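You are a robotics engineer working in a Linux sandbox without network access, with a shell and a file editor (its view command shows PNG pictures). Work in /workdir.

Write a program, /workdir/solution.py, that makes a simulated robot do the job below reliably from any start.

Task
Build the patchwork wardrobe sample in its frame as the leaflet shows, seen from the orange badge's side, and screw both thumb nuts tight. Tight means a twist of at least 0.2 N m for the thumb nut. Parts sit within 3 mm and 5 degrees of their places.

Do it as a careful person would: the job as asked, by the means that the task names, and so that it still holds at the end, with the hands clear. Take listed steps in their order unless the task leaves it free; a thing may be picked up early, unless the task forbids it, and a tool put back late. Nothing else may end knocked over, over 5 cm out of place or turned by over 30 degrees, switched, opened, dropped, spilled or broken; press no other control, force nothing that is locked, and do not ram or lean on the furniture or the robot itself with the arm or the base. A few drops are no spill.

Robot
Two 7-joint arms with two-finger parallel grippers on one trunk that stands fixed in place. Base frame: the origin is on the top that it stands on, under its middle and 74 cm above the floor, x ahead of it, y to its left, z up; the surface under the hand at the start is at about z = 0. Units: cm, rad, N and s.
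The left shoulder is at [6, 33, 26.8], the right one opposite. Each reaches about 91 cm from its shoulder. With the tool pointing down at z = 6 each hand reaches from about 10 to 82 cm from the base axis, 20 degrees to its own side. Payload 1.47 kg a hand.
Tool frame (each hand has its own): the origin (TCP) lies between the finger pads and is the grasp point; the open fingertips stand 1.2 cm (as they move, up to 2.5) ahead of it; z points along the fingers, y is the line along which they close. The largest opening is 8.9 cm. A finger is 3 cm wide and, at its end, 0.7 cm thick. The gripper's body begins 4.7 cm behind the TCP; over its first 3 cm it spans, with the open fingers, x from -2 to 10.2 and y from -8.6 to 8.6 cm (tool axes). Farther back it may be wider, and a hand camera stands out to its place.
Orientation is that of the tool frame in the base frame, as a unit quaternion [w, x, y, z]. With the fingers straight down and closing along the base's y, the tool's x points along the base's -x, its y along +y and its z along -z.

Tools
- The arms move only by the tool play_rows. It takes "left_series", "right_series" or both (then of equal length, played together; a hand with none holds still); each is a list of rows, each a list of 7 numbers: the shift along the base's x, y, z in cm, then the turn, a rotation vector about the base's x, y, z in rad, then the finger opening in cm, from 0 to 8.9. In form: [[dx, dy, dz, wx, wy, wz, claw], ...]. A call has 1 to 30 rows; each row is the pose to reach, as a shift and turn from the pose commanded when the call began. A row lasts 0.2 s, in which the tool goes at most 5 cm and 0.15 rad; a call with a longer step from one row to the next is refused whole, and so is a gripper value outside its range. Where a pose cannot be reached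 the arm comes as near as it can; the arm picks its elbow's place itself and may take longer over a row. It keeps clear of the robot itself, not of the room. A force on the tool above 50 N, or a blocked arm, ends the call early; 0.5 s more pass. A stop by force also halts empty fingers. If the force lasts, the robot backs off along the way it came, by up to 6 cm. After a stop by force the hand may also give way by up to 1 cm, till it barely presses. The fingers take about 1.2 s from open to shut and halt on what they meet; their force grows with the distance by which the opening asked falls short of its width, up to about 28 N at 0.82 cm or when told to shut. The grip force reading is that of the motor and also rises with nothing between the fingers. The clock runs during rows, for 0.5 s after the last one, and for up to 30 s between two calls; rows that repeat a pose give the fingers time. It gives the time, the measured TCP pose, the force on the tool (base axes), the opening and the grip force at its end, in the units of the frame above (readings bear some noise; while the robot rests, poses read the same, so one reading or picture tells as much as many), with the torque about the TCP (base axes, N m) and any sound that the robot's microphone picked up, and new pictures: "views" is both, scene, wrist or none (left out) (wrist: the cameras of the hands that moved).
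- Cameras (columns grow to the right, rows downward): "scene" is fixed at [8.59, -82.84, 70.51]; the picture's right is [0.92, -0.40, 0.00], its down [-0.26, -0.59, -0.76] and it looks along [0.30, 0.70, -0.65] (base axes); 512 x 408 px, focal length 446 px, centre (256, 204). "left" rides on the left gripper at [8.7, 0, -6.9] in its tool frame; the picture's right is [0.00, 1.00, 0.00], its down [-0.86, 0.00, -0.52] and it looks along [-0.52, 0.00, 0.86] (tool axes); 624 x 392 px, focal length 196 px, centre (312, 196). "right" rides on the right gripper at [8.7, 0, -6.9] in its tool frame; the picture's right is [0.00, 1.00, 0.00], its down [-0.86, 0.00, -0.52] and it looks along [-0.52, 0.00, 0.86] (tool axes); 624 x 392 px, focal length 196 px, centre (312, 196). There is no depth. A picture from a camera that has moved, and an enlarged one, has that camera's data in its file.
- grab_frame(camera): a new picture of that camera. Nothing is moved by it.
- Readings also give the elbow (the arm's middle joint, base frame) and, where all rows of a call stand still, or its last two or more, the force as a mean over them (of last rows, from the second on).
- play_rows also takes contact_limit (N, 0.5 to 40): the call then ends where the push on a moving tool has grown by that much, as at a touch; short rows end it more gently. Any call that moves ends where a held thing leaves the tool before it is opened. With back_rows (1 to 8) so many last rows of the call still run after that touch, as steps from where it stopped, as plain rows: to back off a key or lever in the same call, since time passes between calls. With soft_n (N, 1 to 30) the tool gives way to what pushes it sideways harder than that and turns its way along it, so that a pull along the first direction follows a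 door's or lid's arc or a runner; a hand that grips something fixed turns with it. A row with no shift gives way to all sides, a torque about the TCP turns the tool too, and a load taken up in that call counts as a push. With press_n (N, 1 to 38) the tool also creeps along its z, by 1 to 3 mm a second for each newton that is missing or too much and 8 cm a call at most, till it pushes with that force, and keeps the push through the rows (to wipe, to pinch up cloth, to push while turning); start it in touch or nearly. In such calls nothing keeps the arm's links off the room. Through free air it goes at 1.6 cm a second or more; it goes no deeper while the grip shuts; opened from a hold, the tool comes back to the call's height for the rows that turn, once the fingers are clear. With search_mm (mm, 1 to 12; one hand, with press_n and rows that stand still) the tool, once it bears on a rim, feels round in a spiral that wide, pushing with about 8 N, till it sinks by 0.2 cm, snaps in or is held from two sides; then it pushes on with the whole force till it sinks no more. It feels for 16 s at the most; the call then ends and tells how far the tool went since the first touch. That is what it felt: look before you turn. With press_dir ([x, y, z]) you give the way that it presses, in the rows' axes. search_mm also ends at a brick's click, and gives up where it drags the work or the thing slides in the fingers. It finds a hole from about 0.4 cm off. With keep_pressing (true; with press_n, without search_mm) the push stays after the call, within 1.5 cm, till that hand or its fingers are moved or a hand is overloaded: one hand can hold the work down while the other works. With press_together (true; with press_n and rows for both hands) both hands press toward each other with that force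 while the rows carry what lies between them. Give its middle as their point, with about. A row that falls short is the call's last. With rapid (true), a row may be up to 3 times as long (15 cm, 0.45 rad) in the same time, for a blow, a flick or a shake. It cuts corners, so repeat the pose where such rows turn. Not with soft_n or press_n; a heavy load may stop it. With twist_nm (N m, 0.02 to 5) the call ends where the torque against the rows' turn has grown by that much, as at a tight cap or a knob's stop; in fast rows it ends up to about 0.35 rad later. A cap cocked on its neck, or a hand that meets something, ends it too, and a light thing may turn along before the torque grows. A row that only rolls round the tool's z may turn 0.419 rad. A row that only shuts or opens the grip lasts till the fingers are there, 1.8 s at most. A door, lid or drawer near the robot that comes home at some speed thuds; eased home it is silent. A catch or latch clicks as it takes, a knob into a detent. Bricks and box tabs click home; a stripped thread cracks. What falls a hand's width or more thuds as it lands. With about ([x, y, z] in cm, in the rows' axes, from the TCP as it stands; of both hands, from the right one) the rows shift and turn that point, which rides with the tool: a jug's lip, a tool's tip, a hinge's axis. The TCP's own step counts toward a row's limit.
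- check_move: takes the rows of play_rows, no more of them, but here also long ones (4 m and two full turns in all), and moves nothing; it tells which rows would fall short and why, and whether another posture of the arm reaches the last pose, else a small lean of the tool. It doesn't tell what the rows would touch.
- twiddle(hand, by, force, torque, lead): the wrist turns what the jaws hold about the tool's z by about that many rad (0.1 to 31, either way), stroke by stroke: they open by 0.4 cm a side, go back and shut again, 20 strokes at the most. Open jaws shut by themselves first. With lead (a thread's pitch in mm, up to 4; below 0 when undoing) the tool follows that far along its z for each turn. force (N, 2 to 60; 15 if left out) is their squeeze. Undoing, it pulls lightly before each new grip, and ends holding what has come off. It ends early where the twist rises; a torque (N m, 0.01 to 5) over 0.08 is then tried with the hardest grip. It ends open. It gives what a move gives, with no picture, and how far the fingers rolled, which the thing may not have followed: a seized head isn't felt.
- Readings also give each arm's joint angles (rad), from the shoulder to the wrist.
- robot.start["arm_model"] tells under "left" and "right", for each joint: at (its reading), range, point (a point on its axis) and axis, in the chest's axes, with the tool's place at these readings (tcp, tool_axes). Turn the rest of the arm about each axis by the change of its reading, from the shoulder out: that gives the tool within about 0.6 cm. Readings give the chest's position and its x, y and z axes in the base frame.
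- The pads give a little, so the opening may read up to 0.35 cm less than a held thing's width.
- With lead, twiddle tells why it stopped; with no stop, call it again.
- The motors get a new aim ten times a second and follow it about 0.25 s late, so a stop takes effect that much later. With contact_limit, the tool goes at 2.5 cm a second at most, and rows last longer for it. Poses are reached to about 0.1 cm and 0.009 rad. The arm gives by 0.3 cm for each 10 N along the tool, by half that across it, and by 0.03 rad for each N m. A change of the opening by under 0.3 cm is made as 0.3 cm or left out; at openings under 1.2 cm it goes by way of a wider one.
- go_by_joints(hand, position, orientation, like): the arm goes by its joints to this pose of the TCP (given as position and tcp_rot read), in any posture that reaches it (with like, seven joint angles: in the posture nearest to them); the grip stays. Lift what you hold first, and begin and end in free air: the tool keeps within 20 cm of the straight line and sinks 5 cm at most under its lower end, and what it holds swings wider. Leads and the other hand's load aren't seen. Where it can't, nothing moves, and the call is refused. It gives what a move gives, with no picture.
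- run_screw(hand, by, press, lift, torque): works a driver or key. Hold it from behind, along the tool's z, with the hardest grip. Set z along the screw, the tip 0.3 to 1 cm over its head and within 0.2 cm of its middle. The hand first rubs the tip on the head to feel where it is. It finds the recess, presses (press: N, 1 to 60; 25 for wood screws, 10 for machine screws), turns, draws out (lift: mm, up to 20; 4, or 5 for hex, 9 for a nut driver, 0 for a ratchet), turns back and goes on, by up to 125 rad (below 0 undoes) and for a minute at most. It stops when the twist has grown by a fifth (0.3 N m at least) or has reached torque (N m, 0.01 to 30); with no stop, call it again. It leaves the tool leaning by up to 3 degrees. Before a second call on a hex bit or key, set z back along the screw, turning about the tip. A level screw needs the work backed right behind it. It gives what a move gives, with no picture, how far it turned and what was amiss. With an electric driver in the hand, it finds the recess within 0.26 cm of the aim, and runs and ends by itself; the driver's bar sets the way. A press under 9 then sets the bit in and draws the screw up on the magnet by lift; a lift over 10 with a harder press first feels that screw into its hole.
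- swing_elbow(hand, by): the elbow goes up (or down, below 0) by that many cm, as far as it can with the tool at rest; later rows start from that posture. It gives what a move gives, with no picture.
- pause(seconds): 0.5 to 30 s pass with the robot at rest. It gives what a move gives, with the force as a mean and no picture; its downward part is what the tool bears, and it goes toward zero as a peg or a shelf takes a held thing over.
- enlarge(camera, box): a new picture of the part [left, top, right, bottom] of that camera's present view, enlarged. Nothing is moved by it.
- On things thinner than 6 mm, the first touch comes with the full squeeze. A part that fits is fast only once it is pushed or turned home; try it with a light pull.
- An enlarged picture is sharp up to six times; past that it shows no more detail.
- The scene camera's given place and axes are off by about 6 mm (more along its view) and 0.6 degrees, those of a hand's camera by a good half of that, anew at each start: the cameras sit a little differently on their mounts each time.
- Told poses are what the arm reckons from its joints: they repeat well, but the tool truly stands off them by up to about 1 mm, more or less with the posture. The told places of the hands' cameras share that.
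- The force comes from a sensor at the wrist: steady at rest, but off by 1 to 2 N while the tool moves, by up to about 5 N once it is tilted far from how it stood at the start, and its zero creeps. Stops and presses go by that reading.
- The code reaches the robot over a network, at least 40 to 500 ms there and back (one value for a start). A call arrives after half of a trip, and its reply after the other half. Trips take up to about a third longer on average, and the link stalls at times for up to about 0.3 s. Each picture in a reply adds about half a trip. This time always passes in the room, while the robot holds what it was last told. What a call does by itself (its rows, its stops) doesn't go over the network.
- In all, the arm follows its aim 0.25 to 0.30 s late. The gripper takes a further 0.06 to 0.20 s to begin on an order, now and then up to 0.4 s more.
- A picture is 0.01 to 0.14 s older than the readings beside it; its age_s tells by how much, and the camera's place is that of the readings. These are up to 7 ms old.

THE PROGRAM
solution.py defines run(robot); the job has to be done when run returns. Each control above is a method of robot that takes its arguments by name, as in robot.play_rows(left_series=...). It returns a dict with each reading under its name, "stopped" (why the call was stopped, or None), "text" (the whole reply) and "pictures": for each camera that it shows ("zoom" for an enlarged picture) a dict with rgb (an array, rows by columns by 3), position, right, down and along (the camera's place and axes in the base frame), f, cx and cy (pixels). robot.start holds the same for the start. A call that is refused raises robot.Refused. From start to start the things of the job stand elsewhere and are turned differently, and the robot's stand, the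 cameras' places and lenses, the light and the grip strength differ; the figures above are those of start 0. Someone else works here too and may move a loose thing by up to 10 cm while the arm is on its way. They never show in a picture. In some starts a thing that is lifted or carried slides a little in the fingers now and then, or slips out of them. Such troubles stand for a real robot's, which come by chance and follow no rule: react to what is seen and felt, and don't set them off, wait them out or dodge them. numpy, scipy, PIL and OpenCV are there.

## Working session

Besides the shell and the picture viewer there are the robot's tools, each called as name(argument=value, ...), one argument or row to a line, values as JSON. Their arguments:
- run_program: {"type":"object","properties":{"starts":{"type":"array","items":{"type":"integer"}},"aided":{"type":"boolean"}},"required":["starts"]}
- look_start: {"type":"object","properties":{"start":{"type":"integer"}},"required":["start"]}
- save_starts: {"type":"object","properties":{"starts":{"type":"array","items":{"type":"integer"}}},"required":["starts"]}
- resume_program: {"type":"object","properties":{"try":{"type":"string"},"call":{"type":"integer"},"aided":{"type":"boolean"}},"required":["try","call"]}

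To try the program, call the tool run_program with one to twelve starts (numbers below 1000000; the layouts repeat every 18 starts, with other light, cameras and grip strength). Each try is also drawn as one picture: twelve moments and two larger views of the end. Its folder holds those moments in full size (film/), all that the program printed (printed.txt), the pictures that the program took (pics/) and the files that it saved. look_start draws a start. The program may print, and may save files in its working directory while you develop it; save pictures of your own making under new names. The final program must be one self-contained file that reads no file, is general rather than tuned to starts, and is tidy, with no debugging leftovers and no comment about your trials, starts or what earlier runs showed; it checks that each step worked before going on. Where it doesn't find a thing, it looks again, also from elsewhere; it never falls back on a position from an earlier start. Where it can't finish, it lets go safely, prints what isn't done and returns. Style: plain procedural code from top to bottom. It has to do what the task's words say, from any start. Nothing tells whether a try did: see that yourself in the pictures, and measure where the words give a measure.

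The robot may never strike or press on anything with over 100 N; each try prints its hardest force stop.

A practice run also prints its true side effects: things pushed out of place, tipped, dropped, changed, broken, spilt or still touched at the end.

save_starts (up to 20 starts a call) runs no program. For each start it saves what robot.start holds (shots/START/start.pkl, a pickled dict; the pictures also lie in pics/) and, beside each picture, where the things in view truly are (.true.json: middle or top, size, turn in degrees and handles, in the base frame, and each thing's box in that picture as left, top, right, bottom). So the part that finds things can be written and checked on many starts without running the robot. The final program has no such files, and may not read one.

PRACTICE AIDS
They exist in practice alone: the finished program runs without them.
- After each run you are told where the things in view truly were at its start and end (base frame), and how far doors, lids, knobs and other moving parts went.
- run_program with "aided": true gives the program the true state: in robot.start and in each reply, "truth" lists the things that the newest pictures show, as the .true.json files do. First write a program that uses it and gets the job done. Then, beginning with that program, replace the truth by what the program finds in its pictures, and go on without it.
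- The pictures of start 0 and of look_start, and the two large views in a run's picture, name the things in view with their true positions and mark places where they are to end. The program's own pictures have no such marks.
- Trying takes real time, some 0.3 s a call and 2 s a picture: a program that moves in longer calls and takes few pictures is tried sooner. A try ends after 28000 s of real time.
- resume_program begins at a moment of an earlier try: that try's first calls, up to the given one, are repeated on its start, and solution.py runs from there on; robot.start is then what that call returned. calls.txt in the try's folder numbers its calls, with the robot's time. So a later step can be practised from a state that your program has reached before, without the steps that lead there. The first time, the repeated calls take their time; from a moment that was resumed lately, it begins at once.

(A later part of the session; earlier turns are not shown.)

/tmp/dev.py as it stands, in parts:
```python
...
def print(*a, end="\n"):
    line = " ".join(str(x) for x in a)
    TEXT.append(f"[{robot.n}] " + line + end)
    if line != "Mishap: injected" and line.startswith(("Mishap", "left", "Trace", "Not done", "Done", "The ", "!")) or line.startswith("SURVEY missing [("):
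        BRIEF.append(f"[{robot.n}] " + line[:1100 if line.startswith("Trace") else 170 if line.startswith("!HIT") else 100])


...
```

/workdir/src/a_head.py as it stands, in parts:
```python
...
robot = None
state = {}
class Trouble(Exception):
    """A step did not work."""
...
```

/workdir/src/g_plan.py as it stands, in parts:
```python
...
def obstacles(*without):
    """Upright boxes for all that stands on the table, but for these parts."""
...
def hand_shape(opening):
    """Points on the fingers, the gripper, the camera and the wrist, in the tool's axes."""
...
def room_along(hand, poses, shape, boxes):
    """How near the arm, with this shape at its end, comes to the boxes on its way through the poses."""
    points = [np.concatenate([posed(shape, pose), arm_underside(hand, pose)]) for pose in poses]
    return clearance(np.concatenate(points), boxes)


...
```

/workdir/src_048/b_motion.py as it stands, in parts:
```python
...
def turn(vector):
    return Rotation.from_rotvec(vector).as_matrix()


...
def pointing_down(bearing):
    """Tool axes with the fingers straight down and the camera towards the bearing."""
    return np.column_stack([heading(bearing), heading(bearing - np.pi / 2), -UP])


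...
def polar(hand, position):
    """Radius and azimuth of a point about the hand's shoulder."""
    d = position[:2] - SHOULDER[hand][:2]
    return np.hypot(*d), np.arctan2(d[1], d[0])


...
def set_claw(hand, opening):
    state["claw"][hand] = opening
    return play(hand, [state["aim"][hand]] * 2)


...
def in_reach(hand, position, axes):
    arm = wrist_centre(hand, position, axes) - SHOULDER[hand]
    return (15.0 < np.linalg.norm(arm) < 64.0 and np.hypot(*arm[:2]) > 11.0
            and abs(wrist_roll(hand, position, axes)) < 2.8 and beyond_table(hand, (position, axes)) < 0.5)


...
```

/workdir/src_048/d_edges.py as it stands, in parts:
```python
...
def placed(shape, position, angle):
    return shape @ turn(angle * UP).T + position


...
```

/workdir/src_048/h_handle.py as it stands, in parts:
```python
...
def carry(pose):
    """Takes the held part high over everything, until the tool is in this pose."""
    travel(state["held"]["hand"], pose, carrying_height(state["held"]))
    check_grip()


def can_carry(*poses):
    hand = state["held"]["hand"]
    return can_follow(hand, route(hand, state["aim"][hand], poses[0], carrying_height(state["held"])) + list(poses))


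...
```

run_program(
  starts=[204,213,214,217],
)

```text
start 204: the program ran to its end; ended at 991 s after 541 calls; force stops 0; side effects: none; picture: runs/051_start204/film.png
truly, at the start (base frame, cm): grooved stile middle [35.0, 37.1, 10.6], turned -73.0 degrees; grooved stile middle [39.7, -48.5, 10.6], turned -65.0 degrees; tall panel middle [47.9, 25.3, 4.0], turned -76.0 degrees; trim strip middle [12.4, 23.0, 0.6], turned -125.0 degrees; medium panel middle [26.0, -34.9, 2.8], turned -87.0 degrees; trim strip middle [19.3, -14.5, 0.6], turned -159.0 degrees; low panel middle [32.3, -58.9, 1.4], turned -45.0 degrees; medium panel middle [43.2, 24.2, 2.8], turned -76.0 degrees; tall panel middle [35.6, -34.4, 4.0], turned -87.0 degrees; trim strip middle [58.3, 1.1, 0.6], turned 46.0 degrees; low panel middle [33.9, 21.9, 2.0], turned -76.0 degrees; medium panel middle [38.5, 23.0, 2.8], turned -76.0 degrees; low panel middle [29.2, 20.7, 2.0], turned -76.0 degrees; trim strip middle [52.5, -11.2, 0.6], turned -80.0 degrees; tall panel middle [30.8, -34.6, 4.0], turned -87.0 degrees; top rail middle [31.2, -5.4, 0.7], turned -93.0 degrees
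truly, at the end (base frame, cm): grooved stile middle [35.0, 37.1, 10.6], turned -73.0 degrees; grooved stile middle [39.7, -48.5, 10.6], turned -65.0 degrees; tall panel middle [48.2, 24.4, 4.0], turned -72.0 degrees; trim strip middle [12.4, 23.0, 0.6], turned -125.0 degrees; medium panel middle [26.0, -34.9, 2.8], turned -87.0 degrees; trim strip middle [19.3, -14.5, 0.6], turned -159.0 degrees; low panel middle [32.3, -58.9, 1.4], turned -45.0 degrees; medium panel middle [43.6, 23.0, 2.8], turned -72.0 degrees; tall panel middle [35.6, -34.4, 4.0], turned -87.0 degrees; trim strip middle [58.3, 1.1, 0.6], turned 46.0 degrees; low panel middle [34.5, 20.0, 2.0], turned -72.0 degrees; medium panel middle [39.1, 21.5, 2.8], turned -72.0 degrees; trim strip middle [12.3, -3.9, 0.6], turned -21.0 degrees; low panel middle [29.8, 19.0, 2.0], turned -73.0 degrees; trim strip middle [52.5, -11.2, 0.6], turned -80.0 degrees; tall panel middle [30.8, -34.6, 4.0], turned -87.0 degrees
[105] Mishap: the nut is not where it was seen
[178] ! SEARCH nut [18.9 24.7  0.8] [ 0. -0.  1.] 0.9 0.0
[223] !INJECT ('nut', 'black') [37. 22. 14.]
[296] ! SEARCH nut [36.3 22.5  1.9] [-1. -0. -0.] 0.64 0.0
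[297] ! DRAG nut left 0.0 [37.2 19.4  4.4] [-2.2  8.7  0. ] 1.8 False []
[304] !  pulled [36.77 21.39  4.64] [0.5, -1.2, 3.0] stopped in row 7 (left hand): the force on the tool c
[376] ! SEARCH nut [36.4 22.9  1.9] [-0.97 -0.24  0.04] 0.66 0.0
[378] ! DRAG nut right 0.0 [35.4 26.2  4.4] [ 1.5 -5.8  0. ] 4.3 False []
[385] !  pulled [36.23 23.04  4.77] [1.1, 0.7, 0.1] stopped in row 11 (right hand): the force on the tool 
[455] ! SEARCH nut [37.1 20.9  1.8] [-0.87 -0.5   0.02] 0.63 0.0
[456] ! DRAG nut left 0.0 [36.  24.4  4.4] [ 1.5 -5.8  0. ] 5.6 False []
[462] !  pulled [36.81 21.55  4.57] [-0.6, 1.0, 2.9] stopped in row 10 (left hand): the force on the tool 
[529] ! SEARCH nut [37.4 19.7  1.9] [-0.95 -0.32 -0.01] 0.62 0.0
[532] ! DRAG nut left 0.0 [37.1 19.7  6. ] [ 1.  -3.9  0. ] 13.9 True []
[538] !  pulled [38.14 15.82  5.36] [0.1, 0.4, 0.2] None
[541] Not done: metal stile (left), metal stile (right), dark tall (left), red medium (middle), white medi

start 213: the program ran to its end; ended at 818 s after 444 calls; force stops 0; side effects: none; picture: runs/051_start213/film.png
truly, at the start (base frame, cm): grooved stile middle [37.4, 57.6, 10.6], turned -121.0 degrees; grooved stile middle [48.4, -18.0, 10.6], turned -115.0 degrees; tall panel middle [44.9, 44.6, 4.0], turned -89.0 degrees; trim strip middle [19.4, 20.4, 0.6], turned 35.0 degrees; medium panel middle [30.2, -14.0, 2.8], turned -88.0 degrees; trim strip middle [22.3, 11.8, 0.6], turned -9.0 degrees; low panel middle [15.5, -23.2, 1.4], turned -33.0 degrees; medium panel middle [40.1, 44.5, 2.8], turned -89.0 degrees; tall panel middle [39.8, -13.6, 4.0], turned -88.0 degrees; trim strip middle [25.0, 32.2, 0.6], turned -89.0 degrees; low panel middle [56.0, 45.7, 1.4], turned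 -95.0 degrees; medium panel middle [35.3, 44.4, 2.8], turned -89.0 degrees; low panel middle [54.1, 33.2, 1.4], turned -74.0 degrees; trim strip middle [52.7, 9.2, 0.6], turned -53.0 degrees; tall panel middle [35.0, -13.8, 4.0], turned -88.0 degrees; top rail middle [31.6, 13.3, 0.7], turned -90.0 degrees
truly, at the end (base frame, cm): grooved stile middle [37.4, 57.6, 10.6], turned -121.0 degrees; grooved stile middle [48.4, -18.0, 10.6], turned -115.0 degrees; tall panel middle [44.9, 44.6, 4.0], turned -89.0 degrees; trim strip middle [19.4, 20.4, 0.6], turned 35.0 degrees; medium panel middle [30.9, -23.8, 2.8], turned -63.0 degrees; trim strip middle [22.3, 11.8, 0.6], turned -9.0 degrees; low panel middle [15.5, -23.2, 1.4], turned -33.0 degrees; medium panel middle [40.1, 44.5, 2.8], turned -89.0 degrees; trim strip middle [16.2, 2.9, 0.6], turned 13.0 degrees; tall panel middle [39.4, -19.5, 4.0], turned -63.0 degrees; trim strip middle [25.0, 32.2, 0.6], turned -89.0 degrees; low panel middle [56.0, 45.7, 1.4], turned -95.0 degrees; medium panel middle [35.3, 44.4, 2.8], turned -89.0 degrees; trim strip middle [11.4, -9.8, 0.6], turned 102.0 degrees; low panel middle [54.1, 33.2, 1.4], turned -74.0 degrees; trim strip middle [52.7, 9.2, 0.6], turned -53.0 degrees
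[140] !INJECT ('nut', 'black') [ 31. -14.  17.]
[211] ! SEARCH nut [ 32.5 -12.2   2. ] [-0.67  0.74 -0.04] 0.68 0.0
[214] ! DRAG nut left 0.0 [32.5 -8.4  4.1] [  0.3 -13.    0. ] 1.7 False []
[222] !  pulled [ 32.85 -21.39   4.13] [-0.7, 0.7, 3.0] None
[281] !RACK [ 32.6 -13.8   1.4] [ 0. -9.  0.] 0.11 0.85
[291] ! SEARCH nut [ 41.3 -23.4   1.3] [-1. -0.  0.] 0.36 0.0
[305] ! SEARCH nut [ 37.3 -15.6   1.3] [-1.  0.  0.] 0.42 0.0
[322] ! SEARCH nut [ 33.3 -23.8   1.9] [-1. -0. -0.] 0.74 0.0
[322] Mishap: the nut lies out of the fingers' reach
[381] Mishap: the nut lies out of the fingers' reach
[441] Mishap: the nut lies out of the fingers' reach
[444] Not done: metal stile (left), metal stile (right), dark tall (left), red medium (middle), white medi

start 214: the program ran to its end; ended at 2829 s after 1298 calls; force stops 0; side effects: none; picture: runs/051_start214/film.png
truly, at the start (base frame, cm): grooved stile middle [40.5, 16.8, 10.6], turned -83.0 degrees; grooved stile middle [36.4, -71.6, 10.6], turned -71.0 degrees; tall panel middle [43.5, 3.0, 4.0], turned -92.0 degrees; medium panel middle [31.4, -59.6, 2.8], turned -79.0 degrees; trim strip middle [13.7, -3.6, 0.6], turned 23.0 degrees; low panel middle [57.7, -32.3, 1.4], turned -179.0 degrees; medium panel middle [38.7, 3.2, 2.8], turned -92.0 degrees; trim strip middle [9.6, -58.0, 0.6], turned -110.0 degrees; tall panel middle [40.8, -57.7, 4.0], turned -79.0 degrees; trim strip middle [50.7, 5.8, 0.6], turned -110.0 degrees; low panel middle [35.0, 25.1, 1.4], turned 9.0 degrees; medium panel middle [33.9, 3.3, 2.8], turned -92.0 degrees; trim strip middle [27.6, -15.2, 0.6], turned -92.0 degrees; low panel middle [19.3, -33.1, 1.4], turned 87.0 degrees; trim strip middle [21.8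, -42.5, 0.6], turned 166.0 degrees; tall panel middle [36.1, -58.7, 4.0], turned -79.0 degrees
truly, at the end (base frame, cm): grooved stile middle [40.5, 16.8, 10.6], turned -83.0 degrees; grooved stile middle [36.4, -71.6, 10.6], turned -71.0 degrees; tall panel middle [43.5, 3.0, 4.0], turned -92.0 degrees; medium panel middle [31.4, -59.6, 2.8], turned -79.0 degrees; trim strip middle [13.7, -3.6, 0.6], turned 23.0 degrees; low panel middle [57.7, -32.3, 1.4], turned -179.0 degrees; medium panel middle [38.7, 3.2, 2.8], turned -92.0 degrees; trim strip middle [9.6, -58.0, 0.6], turned -110.0 degrees; tall panel middle [40.8, -57.7, 4.0], turned -79.0 degrees; trim strip middle [50.7, 5.8, 0.6], turned -110.0 degrees; low panel middle [35.0, 25.1, 1.4], turned 9.0 degrees; medium panel middle [33.9, 3.3, 2.8], turned -92.0 degrees; trim strip middle [27.6, -15.2, 0.6], turned -92.0 degrees; trim strip middle [21.8, -42.5, 0.6], turned 166.0 degrees; tall panel middle [36.7, -58.5, 4.0], turned -79.0 degrees; top rail middle [31.3, -28.1, 0.7], turned -90.0 degrees
[112] !INJECT ('nut', 'black') [ 36. -58.  12.]
[185] ! SEARCH nut [ 33.9 -62.5   2. ] [-0.7   0.71  0.06] 0.62 0.0
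[186] !PLAN ('nut', 'black', 1) right [ 33.1 -62.7   2. ] 6.7 lay_down 290.7
[190] Mishap: the nut is not where it was seen
[262] ! SEARCH nut [ 33.9 -62.5   2. ] [-0.71  0.7   0.06] 0.65 0.1
[275] ! SEARCH nut [ 33.9 -62.5   2. ] [-0.69  0.72  0.07] 0.64 0.1
[284] ! SEARCH nut [ 41.4 -61.8   1.3] [-1. -0.  0.] 0.48 0.3
[297] ! SEARCH nut [ 77.6 -15.6   3.4] [-0.76 -0.51 -0.4 ] 0.19 0.0
[312] ! SEARCH nut [ 83.6 -33.8   1.3] [-0. -1. -0.] 0.02 0.0
[314] Mishap: the left hand did not get to [ 5. 75. 38.]: the arm fell short
[387] ! SEARCH nut [ 33.9 -62.5   2. ] [-0.7   0.72  0.06] 0.63 0.1
[400] ! SEARCH nut [ 33.9 -62.5   2. ] [-0.7   0.71  0.08] 0.59 0.1
[409] ! SEARCH nut [ 41.  -59.5   1.9] [-1.  0. -0.] 0.45 0.3
[418] ! SEARCH nut [  4.4 -28.    0.9] [-0.5  -0.86 -0.11] 0.31 1.0
[431] ! SEARCH nut [ -4.3 -17.5   1.3] [0. 1. 0.] 0.29 0.2
[440] ! SEARCH nut [24.2  7.5  1.3] [-1.  0.  0.] 0.41 0.25
[441] !PLAN ('nut', 'black', 1) right [ 33.1 -62.7   2. ] 6.6 lay_down 1001.8
[541] ! SEARCH nut [15.1  2.2  0.9] [-0. -0.  1.] 0.85 0.0
[556] !INJECT ('nut', 'black') [27.  2. 17.]
[632] ! SEARCH nut [27.2  1.   2.1] [ 0.5  -0.26 -0.83] 0.73 0.0
[633] !PLAN ('nut', 'black', 1) right [27.6  1.   1.4] 4.6 lay_down 1389.4
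[731] ! SEARCH nut [13.9  3.   1.3] [ 0. -1. -0.] 0.68 0.0
[734] !PLAN ('nut', 'black', 1) right [13.3  2.5  1.3] 0.6 lay_down 1637.4
[822] ! SEARCH nut [32.1 15.1  1.1] [-0.68  0.24  0.69] 0.78 0.0
[826] !PLAN ('nut', 'black', 1) right [32.5 15.5  1.7] 0.9 lay_down 1838.3
[908] ! SEARCH nut [  3.3 -26.    4. ] [-0.77  0.63 -0.03] 0.27 0.2
[930] ! SEARCH nut [14.   3.   0.9] [-0. -0.  1.] 0.87 0.0
[948] !INJECT ('nut', 'black') [20. -9.  9.]
[1020] ! SEARCH nut [22.3 -5.8  0.9] [-0.  0. -1.] 0.89 0.0
[1023] !PLAN ('nut', 'black', 1) left [22.3 -5.8  0.1] 2.4 lay_down 2238.2
[1031] Mishap: the nut is not in the fingers
[1102] ! SEARCH nut [22.1 -5.1  0.9] [-0. -0. -1.] 0.89 0.1
[1105] !PLAN ('nut', 'black', 1) right [22.1 -5.1  0. ] 2.9 lay_down 2429.9
[1204] ! SEARCH nut [13.7  2.8  1.3] [ 0.11 -0.99 -0.02] 0.64 0.0
[1207] !PLAN ('nut', 'black', 1) right [13.1  3.4  1.3] 0.5 lay_down 2646.5
[1297] ! SEARCH nut [31.4 14.4  0.9] [-0. -0.  1.] 0.92 0.0
[1298] Not done: metal stile (left), metal stile (right), dark tall (left), red medium (middle), white medi

start 217: the program ran to its end; ended at 751 s after 423 calls; force stops 0; side effects: none; picture: runs/051_start217/film.png
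truly, at the start (base frame, cm): grooved stile middle [42.0, 41.2, 10.6], turned -85.0 degrees; grooved stile middle [23.4, -45.0, 10.6], turned -89.0 degrees; tall panel middle [33.8, 26.3, 4.0], turned -98.0 degrees; trim strip middle [12.0, -9.7, 0.6], turned 88.0 degrees; medium panel middle [21.2, -34.1, 2.8], turned -96.0 degrees; trim strip middle [8.8, 20.9, 0.6], turned -103.0 degrees; low panel middle [36.1, -42.2, 1.4], turned 89.0 degrees; medium panel middle [29.1, 27.0, 2.8], turned -98.0 degrees; trim strip middle [0.7, -16.5, 0.6], turned 7.0 degrees; tall panel middle [30.8, -35.1, 4.0], turned -96.0 degrees; trim strip middle [12.9, 4.5, 0.6], turned 114.0 degrees; low panel middle [18.7, 17.6, 1.4], turned 170.0 degrees; medium panel middle [24.3, 27.6, 2.8], turned -98.0 degrees; trim strip middle [21.3, -16.5, 0.6], turned 64.0 degrees; low panel middle [25.9, 53.5, 1.4], turned 43.0 degrees; trim strip middle [46.3, -9.1, 0.6], turned 67.0 degrees
truly, at the end (base frame, cm): grooved stile middle [42.0, 41.2, 10.6], turned -85.0 degrees; grooved stile middle [23.3, -45.2, 10.6], turned -91.0 degrees; tall panel middle [33.8, 26.3, 4.0], turned -98.0 degrees; trim strip middle [12.0, -9.7, 0.6], turned 88.0 degrees; medium panel middle [21.5, -35.9, 2.8], turned -104.0 degrees; trim strip middle [8.8, 20.9, 0.6], turned -103.0 degrees; low panel middle [36.1, -42.2, 1.4], turned 89.0 degrees; medium panel middle [29.1, 27.0, 2.8], turned -98.0 degrees; trim strip middle [0.7, -16.5, 0.6], turned 7.0 degrees; tall panel middle [31.4, -38.4, 4.0], turned -104.0 degrees; trim strip middle [12.9, 4.5, 0.6], turned 114.0 degrees; low panel middle [18.7, 17.6, 1.4], turned 170.0 degrees; medium panel middle [24.3, 27.6, 2.8], turned -98.0 degrees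; trim strip middle [21.3, -16.5, 0.6], turned 64.0 degrees; low panel middle [25.9, 53.5, 1.4], turned 43.0 degrees; trim strip middle [46.3, -9.1, 0.6], turned 67.0 degrees
[111] !INJECT ('nut', 'black') [ 29. -35.  16.]
[184] ! SEARCH nut [ 30.6 -38.3   2.7] [ 1.  0. -0.] 0.37 0.3
[197] ! SEARCH nut [ 37.2 -34.7   1.3] [0. 1. 0.] 0.08 0.0
[210] ! SEARCH nut [ 28.1 -35.5   1.7] [ 0.12 -0.71  0.69] 0.8 0.0
[211] ! DRAG nut right 0.0 [ 28.9 -31.8   4.1] [-0.7 -6.   0. ] 7.6 False []
[217] !  pulled [ 28.24 -37.37   4.14] [-0.1, 0.1, -0.1] stopped in row 15 (right hand): the force on the 
[274] !RACK [ 23.6 -34.2   1.4] [-0.5 -1.5  0. ] 0.02 0.17
[289] ! SEARCH nut [ 29.6 -41.6   1.9] [-1. -0.  0.] 0.39 0.3
[302] ! SEARCH nut [ 27.7 -39.9   1.7] [-0.67  0.26  0.69] 0.71 0.0
[302] Mishap: the nut lies out of the fingers' reach
[360] Mishap: the nut lies out of the fingers' reach
[420] Mishap: the nut lies out of the fingers' reach
[423] Not done: metal stile (left), metal stile (right), dark tall (left), red medium (middle), white medi
```

```bash
cd /workdir; cat > src/z_nut.py <<'E'


# ---- DEV drill: whole job, with nuts dropped onto the empty racks
RNG, _set_in, COUNT = None, set_in, Counter()


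def set_in(plan):
    global RNG
    RNG = RNG or np.random.default_rng(int(robot.start["pictures"]["scene"]["rgb"].sum()))
    kind, hand = plan["step"][0], plan["hand"]
    if robot.n > 2600:
        raise SystemExit
    if kind != "nut" or COUNT[len(state["done"])] >= 1:
        return _set_in(plan)
    for rack in sorted(state["racks"], key=lambda r: RNG.random()) * 8:
        p = placed(RNG.uniform(-1, 1, 3) * [2.5, rack[3] - 2, 0], rack[0], rack[1])
        p[2] = 4 + RNG.uniform(6, 16)
        pose = p, pointing_down(polar(hand, p)[1] + RNG.uniform(-1, 1)) @ turn([0, -RNG.uniform(0.3, 1.0), 0])
        if in_reach(hand, *pose) and room_along(hand, [pose], hand_shape(3), obstacles()) > 2 and can_carry(pose):
            carry(pose); set_claw(hand, plan["opening"]); COUNT[len(state["done"])] += 1
            state.update(tries=0, failed=[], trying=None); print("!INJECT", p.round())
            raise Trouble("injected")
    return _set_in(plan)
E
cat src/x_dev.py src/z_nut.py > /tmp/dev.py; ./build.sh /tmp/dev.py; cat src/i_build.py
```

```text
# ---------------------------------------------------------------- building

LOWEST_IN_BAY = 11.0    # below this height of the TCP the camera would meet the stile
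NUT_RUN = 37.0          # how far a nut turns from the top of its stud down to the rail
DIP = 0.17              # the tilt with which a bar's first end enters its groove


def measure_frame(hand, shape, box):
    """How far a piece of the frame, given in the frame's axes, is from where it is expected; and how well it shows."""
    def outline(figures, picture):
        return posed(shape, frame) + [*figures, 0]

    frame = in_frame(hand, [0, 0, 0])
    pictures = zoom_pictures(hand, posed(box, frame))
    figures, share = fit_outline(pictures, outline, [0, 0], [0.3, 0.3], [(0.4, 0.1), (0.1, 0.07), (0, 0.07)])
    print("FRAME", figures.round(2), round(share, 2))  # DEV
    return np.r_[figures, 0], share


def upright_shift(hand, number):
    """How far the top of a post (-3, 3) or stile (-1, 1) stands from where it is expected."""
    top = np.array([0, number * BAY_PITCH / 2, STILE_TOP])
    shape = post_top(np.sign(number)) if abs(number) == 3 else part_top("stile") + top
    shift, share = measure_frame(hand, shape, cube(top, [3, 3, 1]))
    check(share > 0.5, "the top of an upright is not seen where it belongs")
    return shift


def camera_side(hand, seat):
    """1 if the camera stands out to the frame's left when a part is in this seat, -1 if to its right."""
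    return round(seat[1][:, 0] @ heading(state["frame"][hand][1] + np.pi / 2))


def true_seat(plan):
    """Measures the held part and, from just beside the frame, where its seat really is."""
    hand, seat, (kind, _, bay) = plan["hand"], plan["seat"], plan["step"]
    poses = before_seat(plan, seat)
    check(measure_held(poses) or measure_held(poses), f"the {kind} is not seen clearly in the hand")
    if kind == "stile":
        shift, share = measure_frame(hand, frame_base(), cube([0, bay * BAY_PITCH / 2, SILL], [4, 5, 0]))
    elif kind == "nut":
        top = np.array([0, 1.5 * BAY_PITCH * bay, STUD_TOP])
        shift, share = measure_frame(hand, ring(*top, 0.21), cube(top, [2, 2, 2]))
    else:
        shift, share = upright_shift(hand, 2 * bay + camera_side(hand, seat)), 1.0
    return shifted(seat, shift * (share > 0.45))


def feel_in(find_seat, rise, step):
    """Lowers the held part from this high onto its seat; where it misses, measures again and tries round about."""
    hand, kind = state["held"]["hand"], state["held"]["part"]["kind"]
    near, far = ([step * size * heading(angle) for angle in np.arange(count) * 2 * np.pi / count]
                 for size, count in ((1, 6), (1.8, 10)))
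    for shifts in ([0], [0, *near[::2]], [0, *near[1::2]], far[::2], far[1::2]):
        seat = find_seat()
        for shift in shifts:
            settle(hand, tool_for(shifted(seat, shift + rise * UP)))
            above = state["aim"][hand]
            touched = play(hand, straight([above, shifted(above, -(rise + 0.6) * UP)], 0.2), contact_limit=5.0)
            left = measured(hand)[0][2] - tool_for(seat)[0][2]
            print("  feel", np.round(shift, 2), round(left, 2), state["reply"][hand + "_wrist_force"], bool(touched))  # DEV
            check_grip()
            if touched and abs(left) < 0.35:
                return
            move(hand, *above)
        move(hand, *shifted(above, 2 * UP))
    raise Trouble(f"the {kind} did not go home")


def slide_in(seat):
    """Dips a bar's end under the camera into its groove, pushes it home there, levels the bar and slides it down.

    Tells whether the bar was felt to stand on its seat; the lowest ones glide the last of the way by themselves.
    """
    def dipped(gap, height, tilt):
        axes = seat[1] @ turn([0, tilt, 0])
        return tool_for((web - gap * along + height * UP - axes @ corner, axes))

    hand, kind = state["held"]["hand"], state["held"]["part"]["kind"]
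    along, corner = seat[1][:, 0], np.array([SIZE[kind][0] / 2, 0, -SIZE[kind][2]])
    web = seat[0] * [1, 1, 0] + 5.56 * along
    home = tool_for(seat)
    short = max(LOWEST_IN_BAY - home[0][2], 0)
    move(hand, *dipped(0.2, STUD_TOP + 0.3, DIP))
    check_grip()
    dip = (straight([state["aim"][hand], dipped(0.2, 21.0, DIP)], 0.5)
           + straight([dipped(0.2, 21.0, DIP), dipped(0.2, 19.9, DIP)], 0.2))
    level = straight([dip[-1], dipped(-0.04, 19.9, 0.07), dipped(-0.07, 19.9, 0), dipped(0.06, 19.3, 0)], 0.2, 0.02)
    stopped = play(hand, dip, contact_limit=5.0) or play(hand, level, contact_limit=15.0)
    print("  level", state["reply"][hand + "_wrist_force"], stopped)  # DEV
    check(not stopped, f"the {kind} did not enter its grooves")
    left, _ = descend(hand, shifted(home, short * UP), 8.0, 0 if short else 0.25)
    check(left < 0.9, f"the {kind} stuck on its way down")
    return not short and abs(left) < 0.15 and holds_part()


def tighten(hand, seat):
    """Lets go of the nut on its stud, takes it anew and runs it down until the wrist feels it tight."""
    centre, opening = compose(measured(hand), state["held"]["pose"])[0], state["held"]["opening"]
    let_go(0)
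    grip, rolled, stopped = np.r_[centre[:2], seat[0][2] + FINGERTIP - GRIP_DEPTH["nut"]], 0.0, None
    while rolled < 2 * NUT_RUN and not stopped:
        settle(hand, (grip - 0.1 * min(rolled, NUT_RUN) / (2 * np.pi) * UP, eased_wrist(hand, 0.8)))
        state["reply"] = robot.twiddle(hand=hand, by=13.0, force=15.0, torque=0.3, lead=1.0)
        state["aim"][hand], state["claw"][hand] = measured(hand), opening
        rolled, stopped = rolled + state["reply"]["fingers rolled"], state["reply"]["stopped"]
        print("  twiddle", stopped and stopped[-20:], measured(hand)[0], round(rolled, 1), state["reply"][hand + "_joint angles"], state["reply"][hand + "_elbow"])  # DEV
    move(hand, *backed(state["aim"][hand], HOVER))
    move(hand, state["aim"][hand][0], eased_wrist(hand, 0.8))
    check("torque asked for" in (stopped or "") and rolled > NUT_RUN / 2, "the nut did not come tight on the rail")


def is_seated(hand, kind, seat):
    """Looks from the front whether a bar's top edges lie as low as they should."""
    def outline(figures, picture):
        return posed(edges, shifted(seat, figures[0] * UP))

    edges = np.concatenate([strokes([[-1.2, y, 0], [4, y, 0]], 0.5) for y in (BEVEL - 0.5, 0.5 - BEVEL)])
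    position, axes = state["aim"][hand]
    above = np.r_[position[:2], max(position[2], 28.0)]
    beside = np.r_[compose(seat, grip_on(kind)["holding"])[0][:2], 28.0] - 10 * heading(state["frame"][hand][1])
    play(hand, straight([(position, axes), (above, axes), (beside, seat[1] @ pointing_down(0))], 2.5))
    pictures = zoom_pictures(hand, posed(cube([1.4, 0, 0], [6.2, 3, 1]), seat))
    (rise,), share = fit_outline(pictures, outline, [0], [0.3], [(0.15, 0.15), (0, 0.15)])
    print("SEATED", round(rise, 2), round(share, 2))  # DEV
    return share > 0.6 and abs(rise) < 0.5


def press_down(hand, kind, seat):
    """Pushes a bar that may have stuck in its grooves down with the shut fingers."""
    position, axes = compose(seat, backed((0.8 * heading(0), pointing_down(0)), FINGERTIP))
    state["claw"][hand] = 0.0
    move(hand, np.r_[state["aim"][hand][0][:2], 32.0])
    move(hand, np.r_[position[:2], 32.0], axes)
    descend(hand, (np.r_[position[:2], max(position[2], LOWEST_IN_BAY)], axes), 12.0, 0.2)
    move(hand, np.r_[position[:2], 32.0])
    state["claw"][hand] = grip_on(kind)["opening"]


def set_in(plan):
    """Brings the held part into its seat in the frame."""
    hand, seat, (kind, _, bay) = plan["hand"], plan["seat"], plan["step"]
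    carry(before_seat(plan, seat)[0])
    if kind == "nut":
        feel_in(lambda: true_seat(plan), 1.2, 0.11)
        tighten(hand, seat)
    elif kind == "stile":
        feel_in(lambda: true_seat(plan), 2.7, 0.13)
        let_go(HOVER)
        upright_shift(hand, bay)
    elif kind == "rail":
        feel_in(lambda: true_seat(plan), STUD_TOP - POST_TOP + 0.4, 0.13)
        let_go(HOVER)
    else:
        seat = true_seat(plan)
        try:
            felt = slide_in(seat)
        except Trouble:
            felt = False
            if holds_part():
                raise
        let_go(max(28.0 - state["aim"][hand][0][2], 0))
        if not (felt or is_seated(hand, kind, seat)):
            press_down(hand, kind, seat)
            check(is_seated(hand, kind, seat), f"the {kind} is not in its seat")
    state["done"].append(plan["step"])
    state["seated"].append((kind, seat))
    state.update(lost=None, failed=[], tries=0)
```

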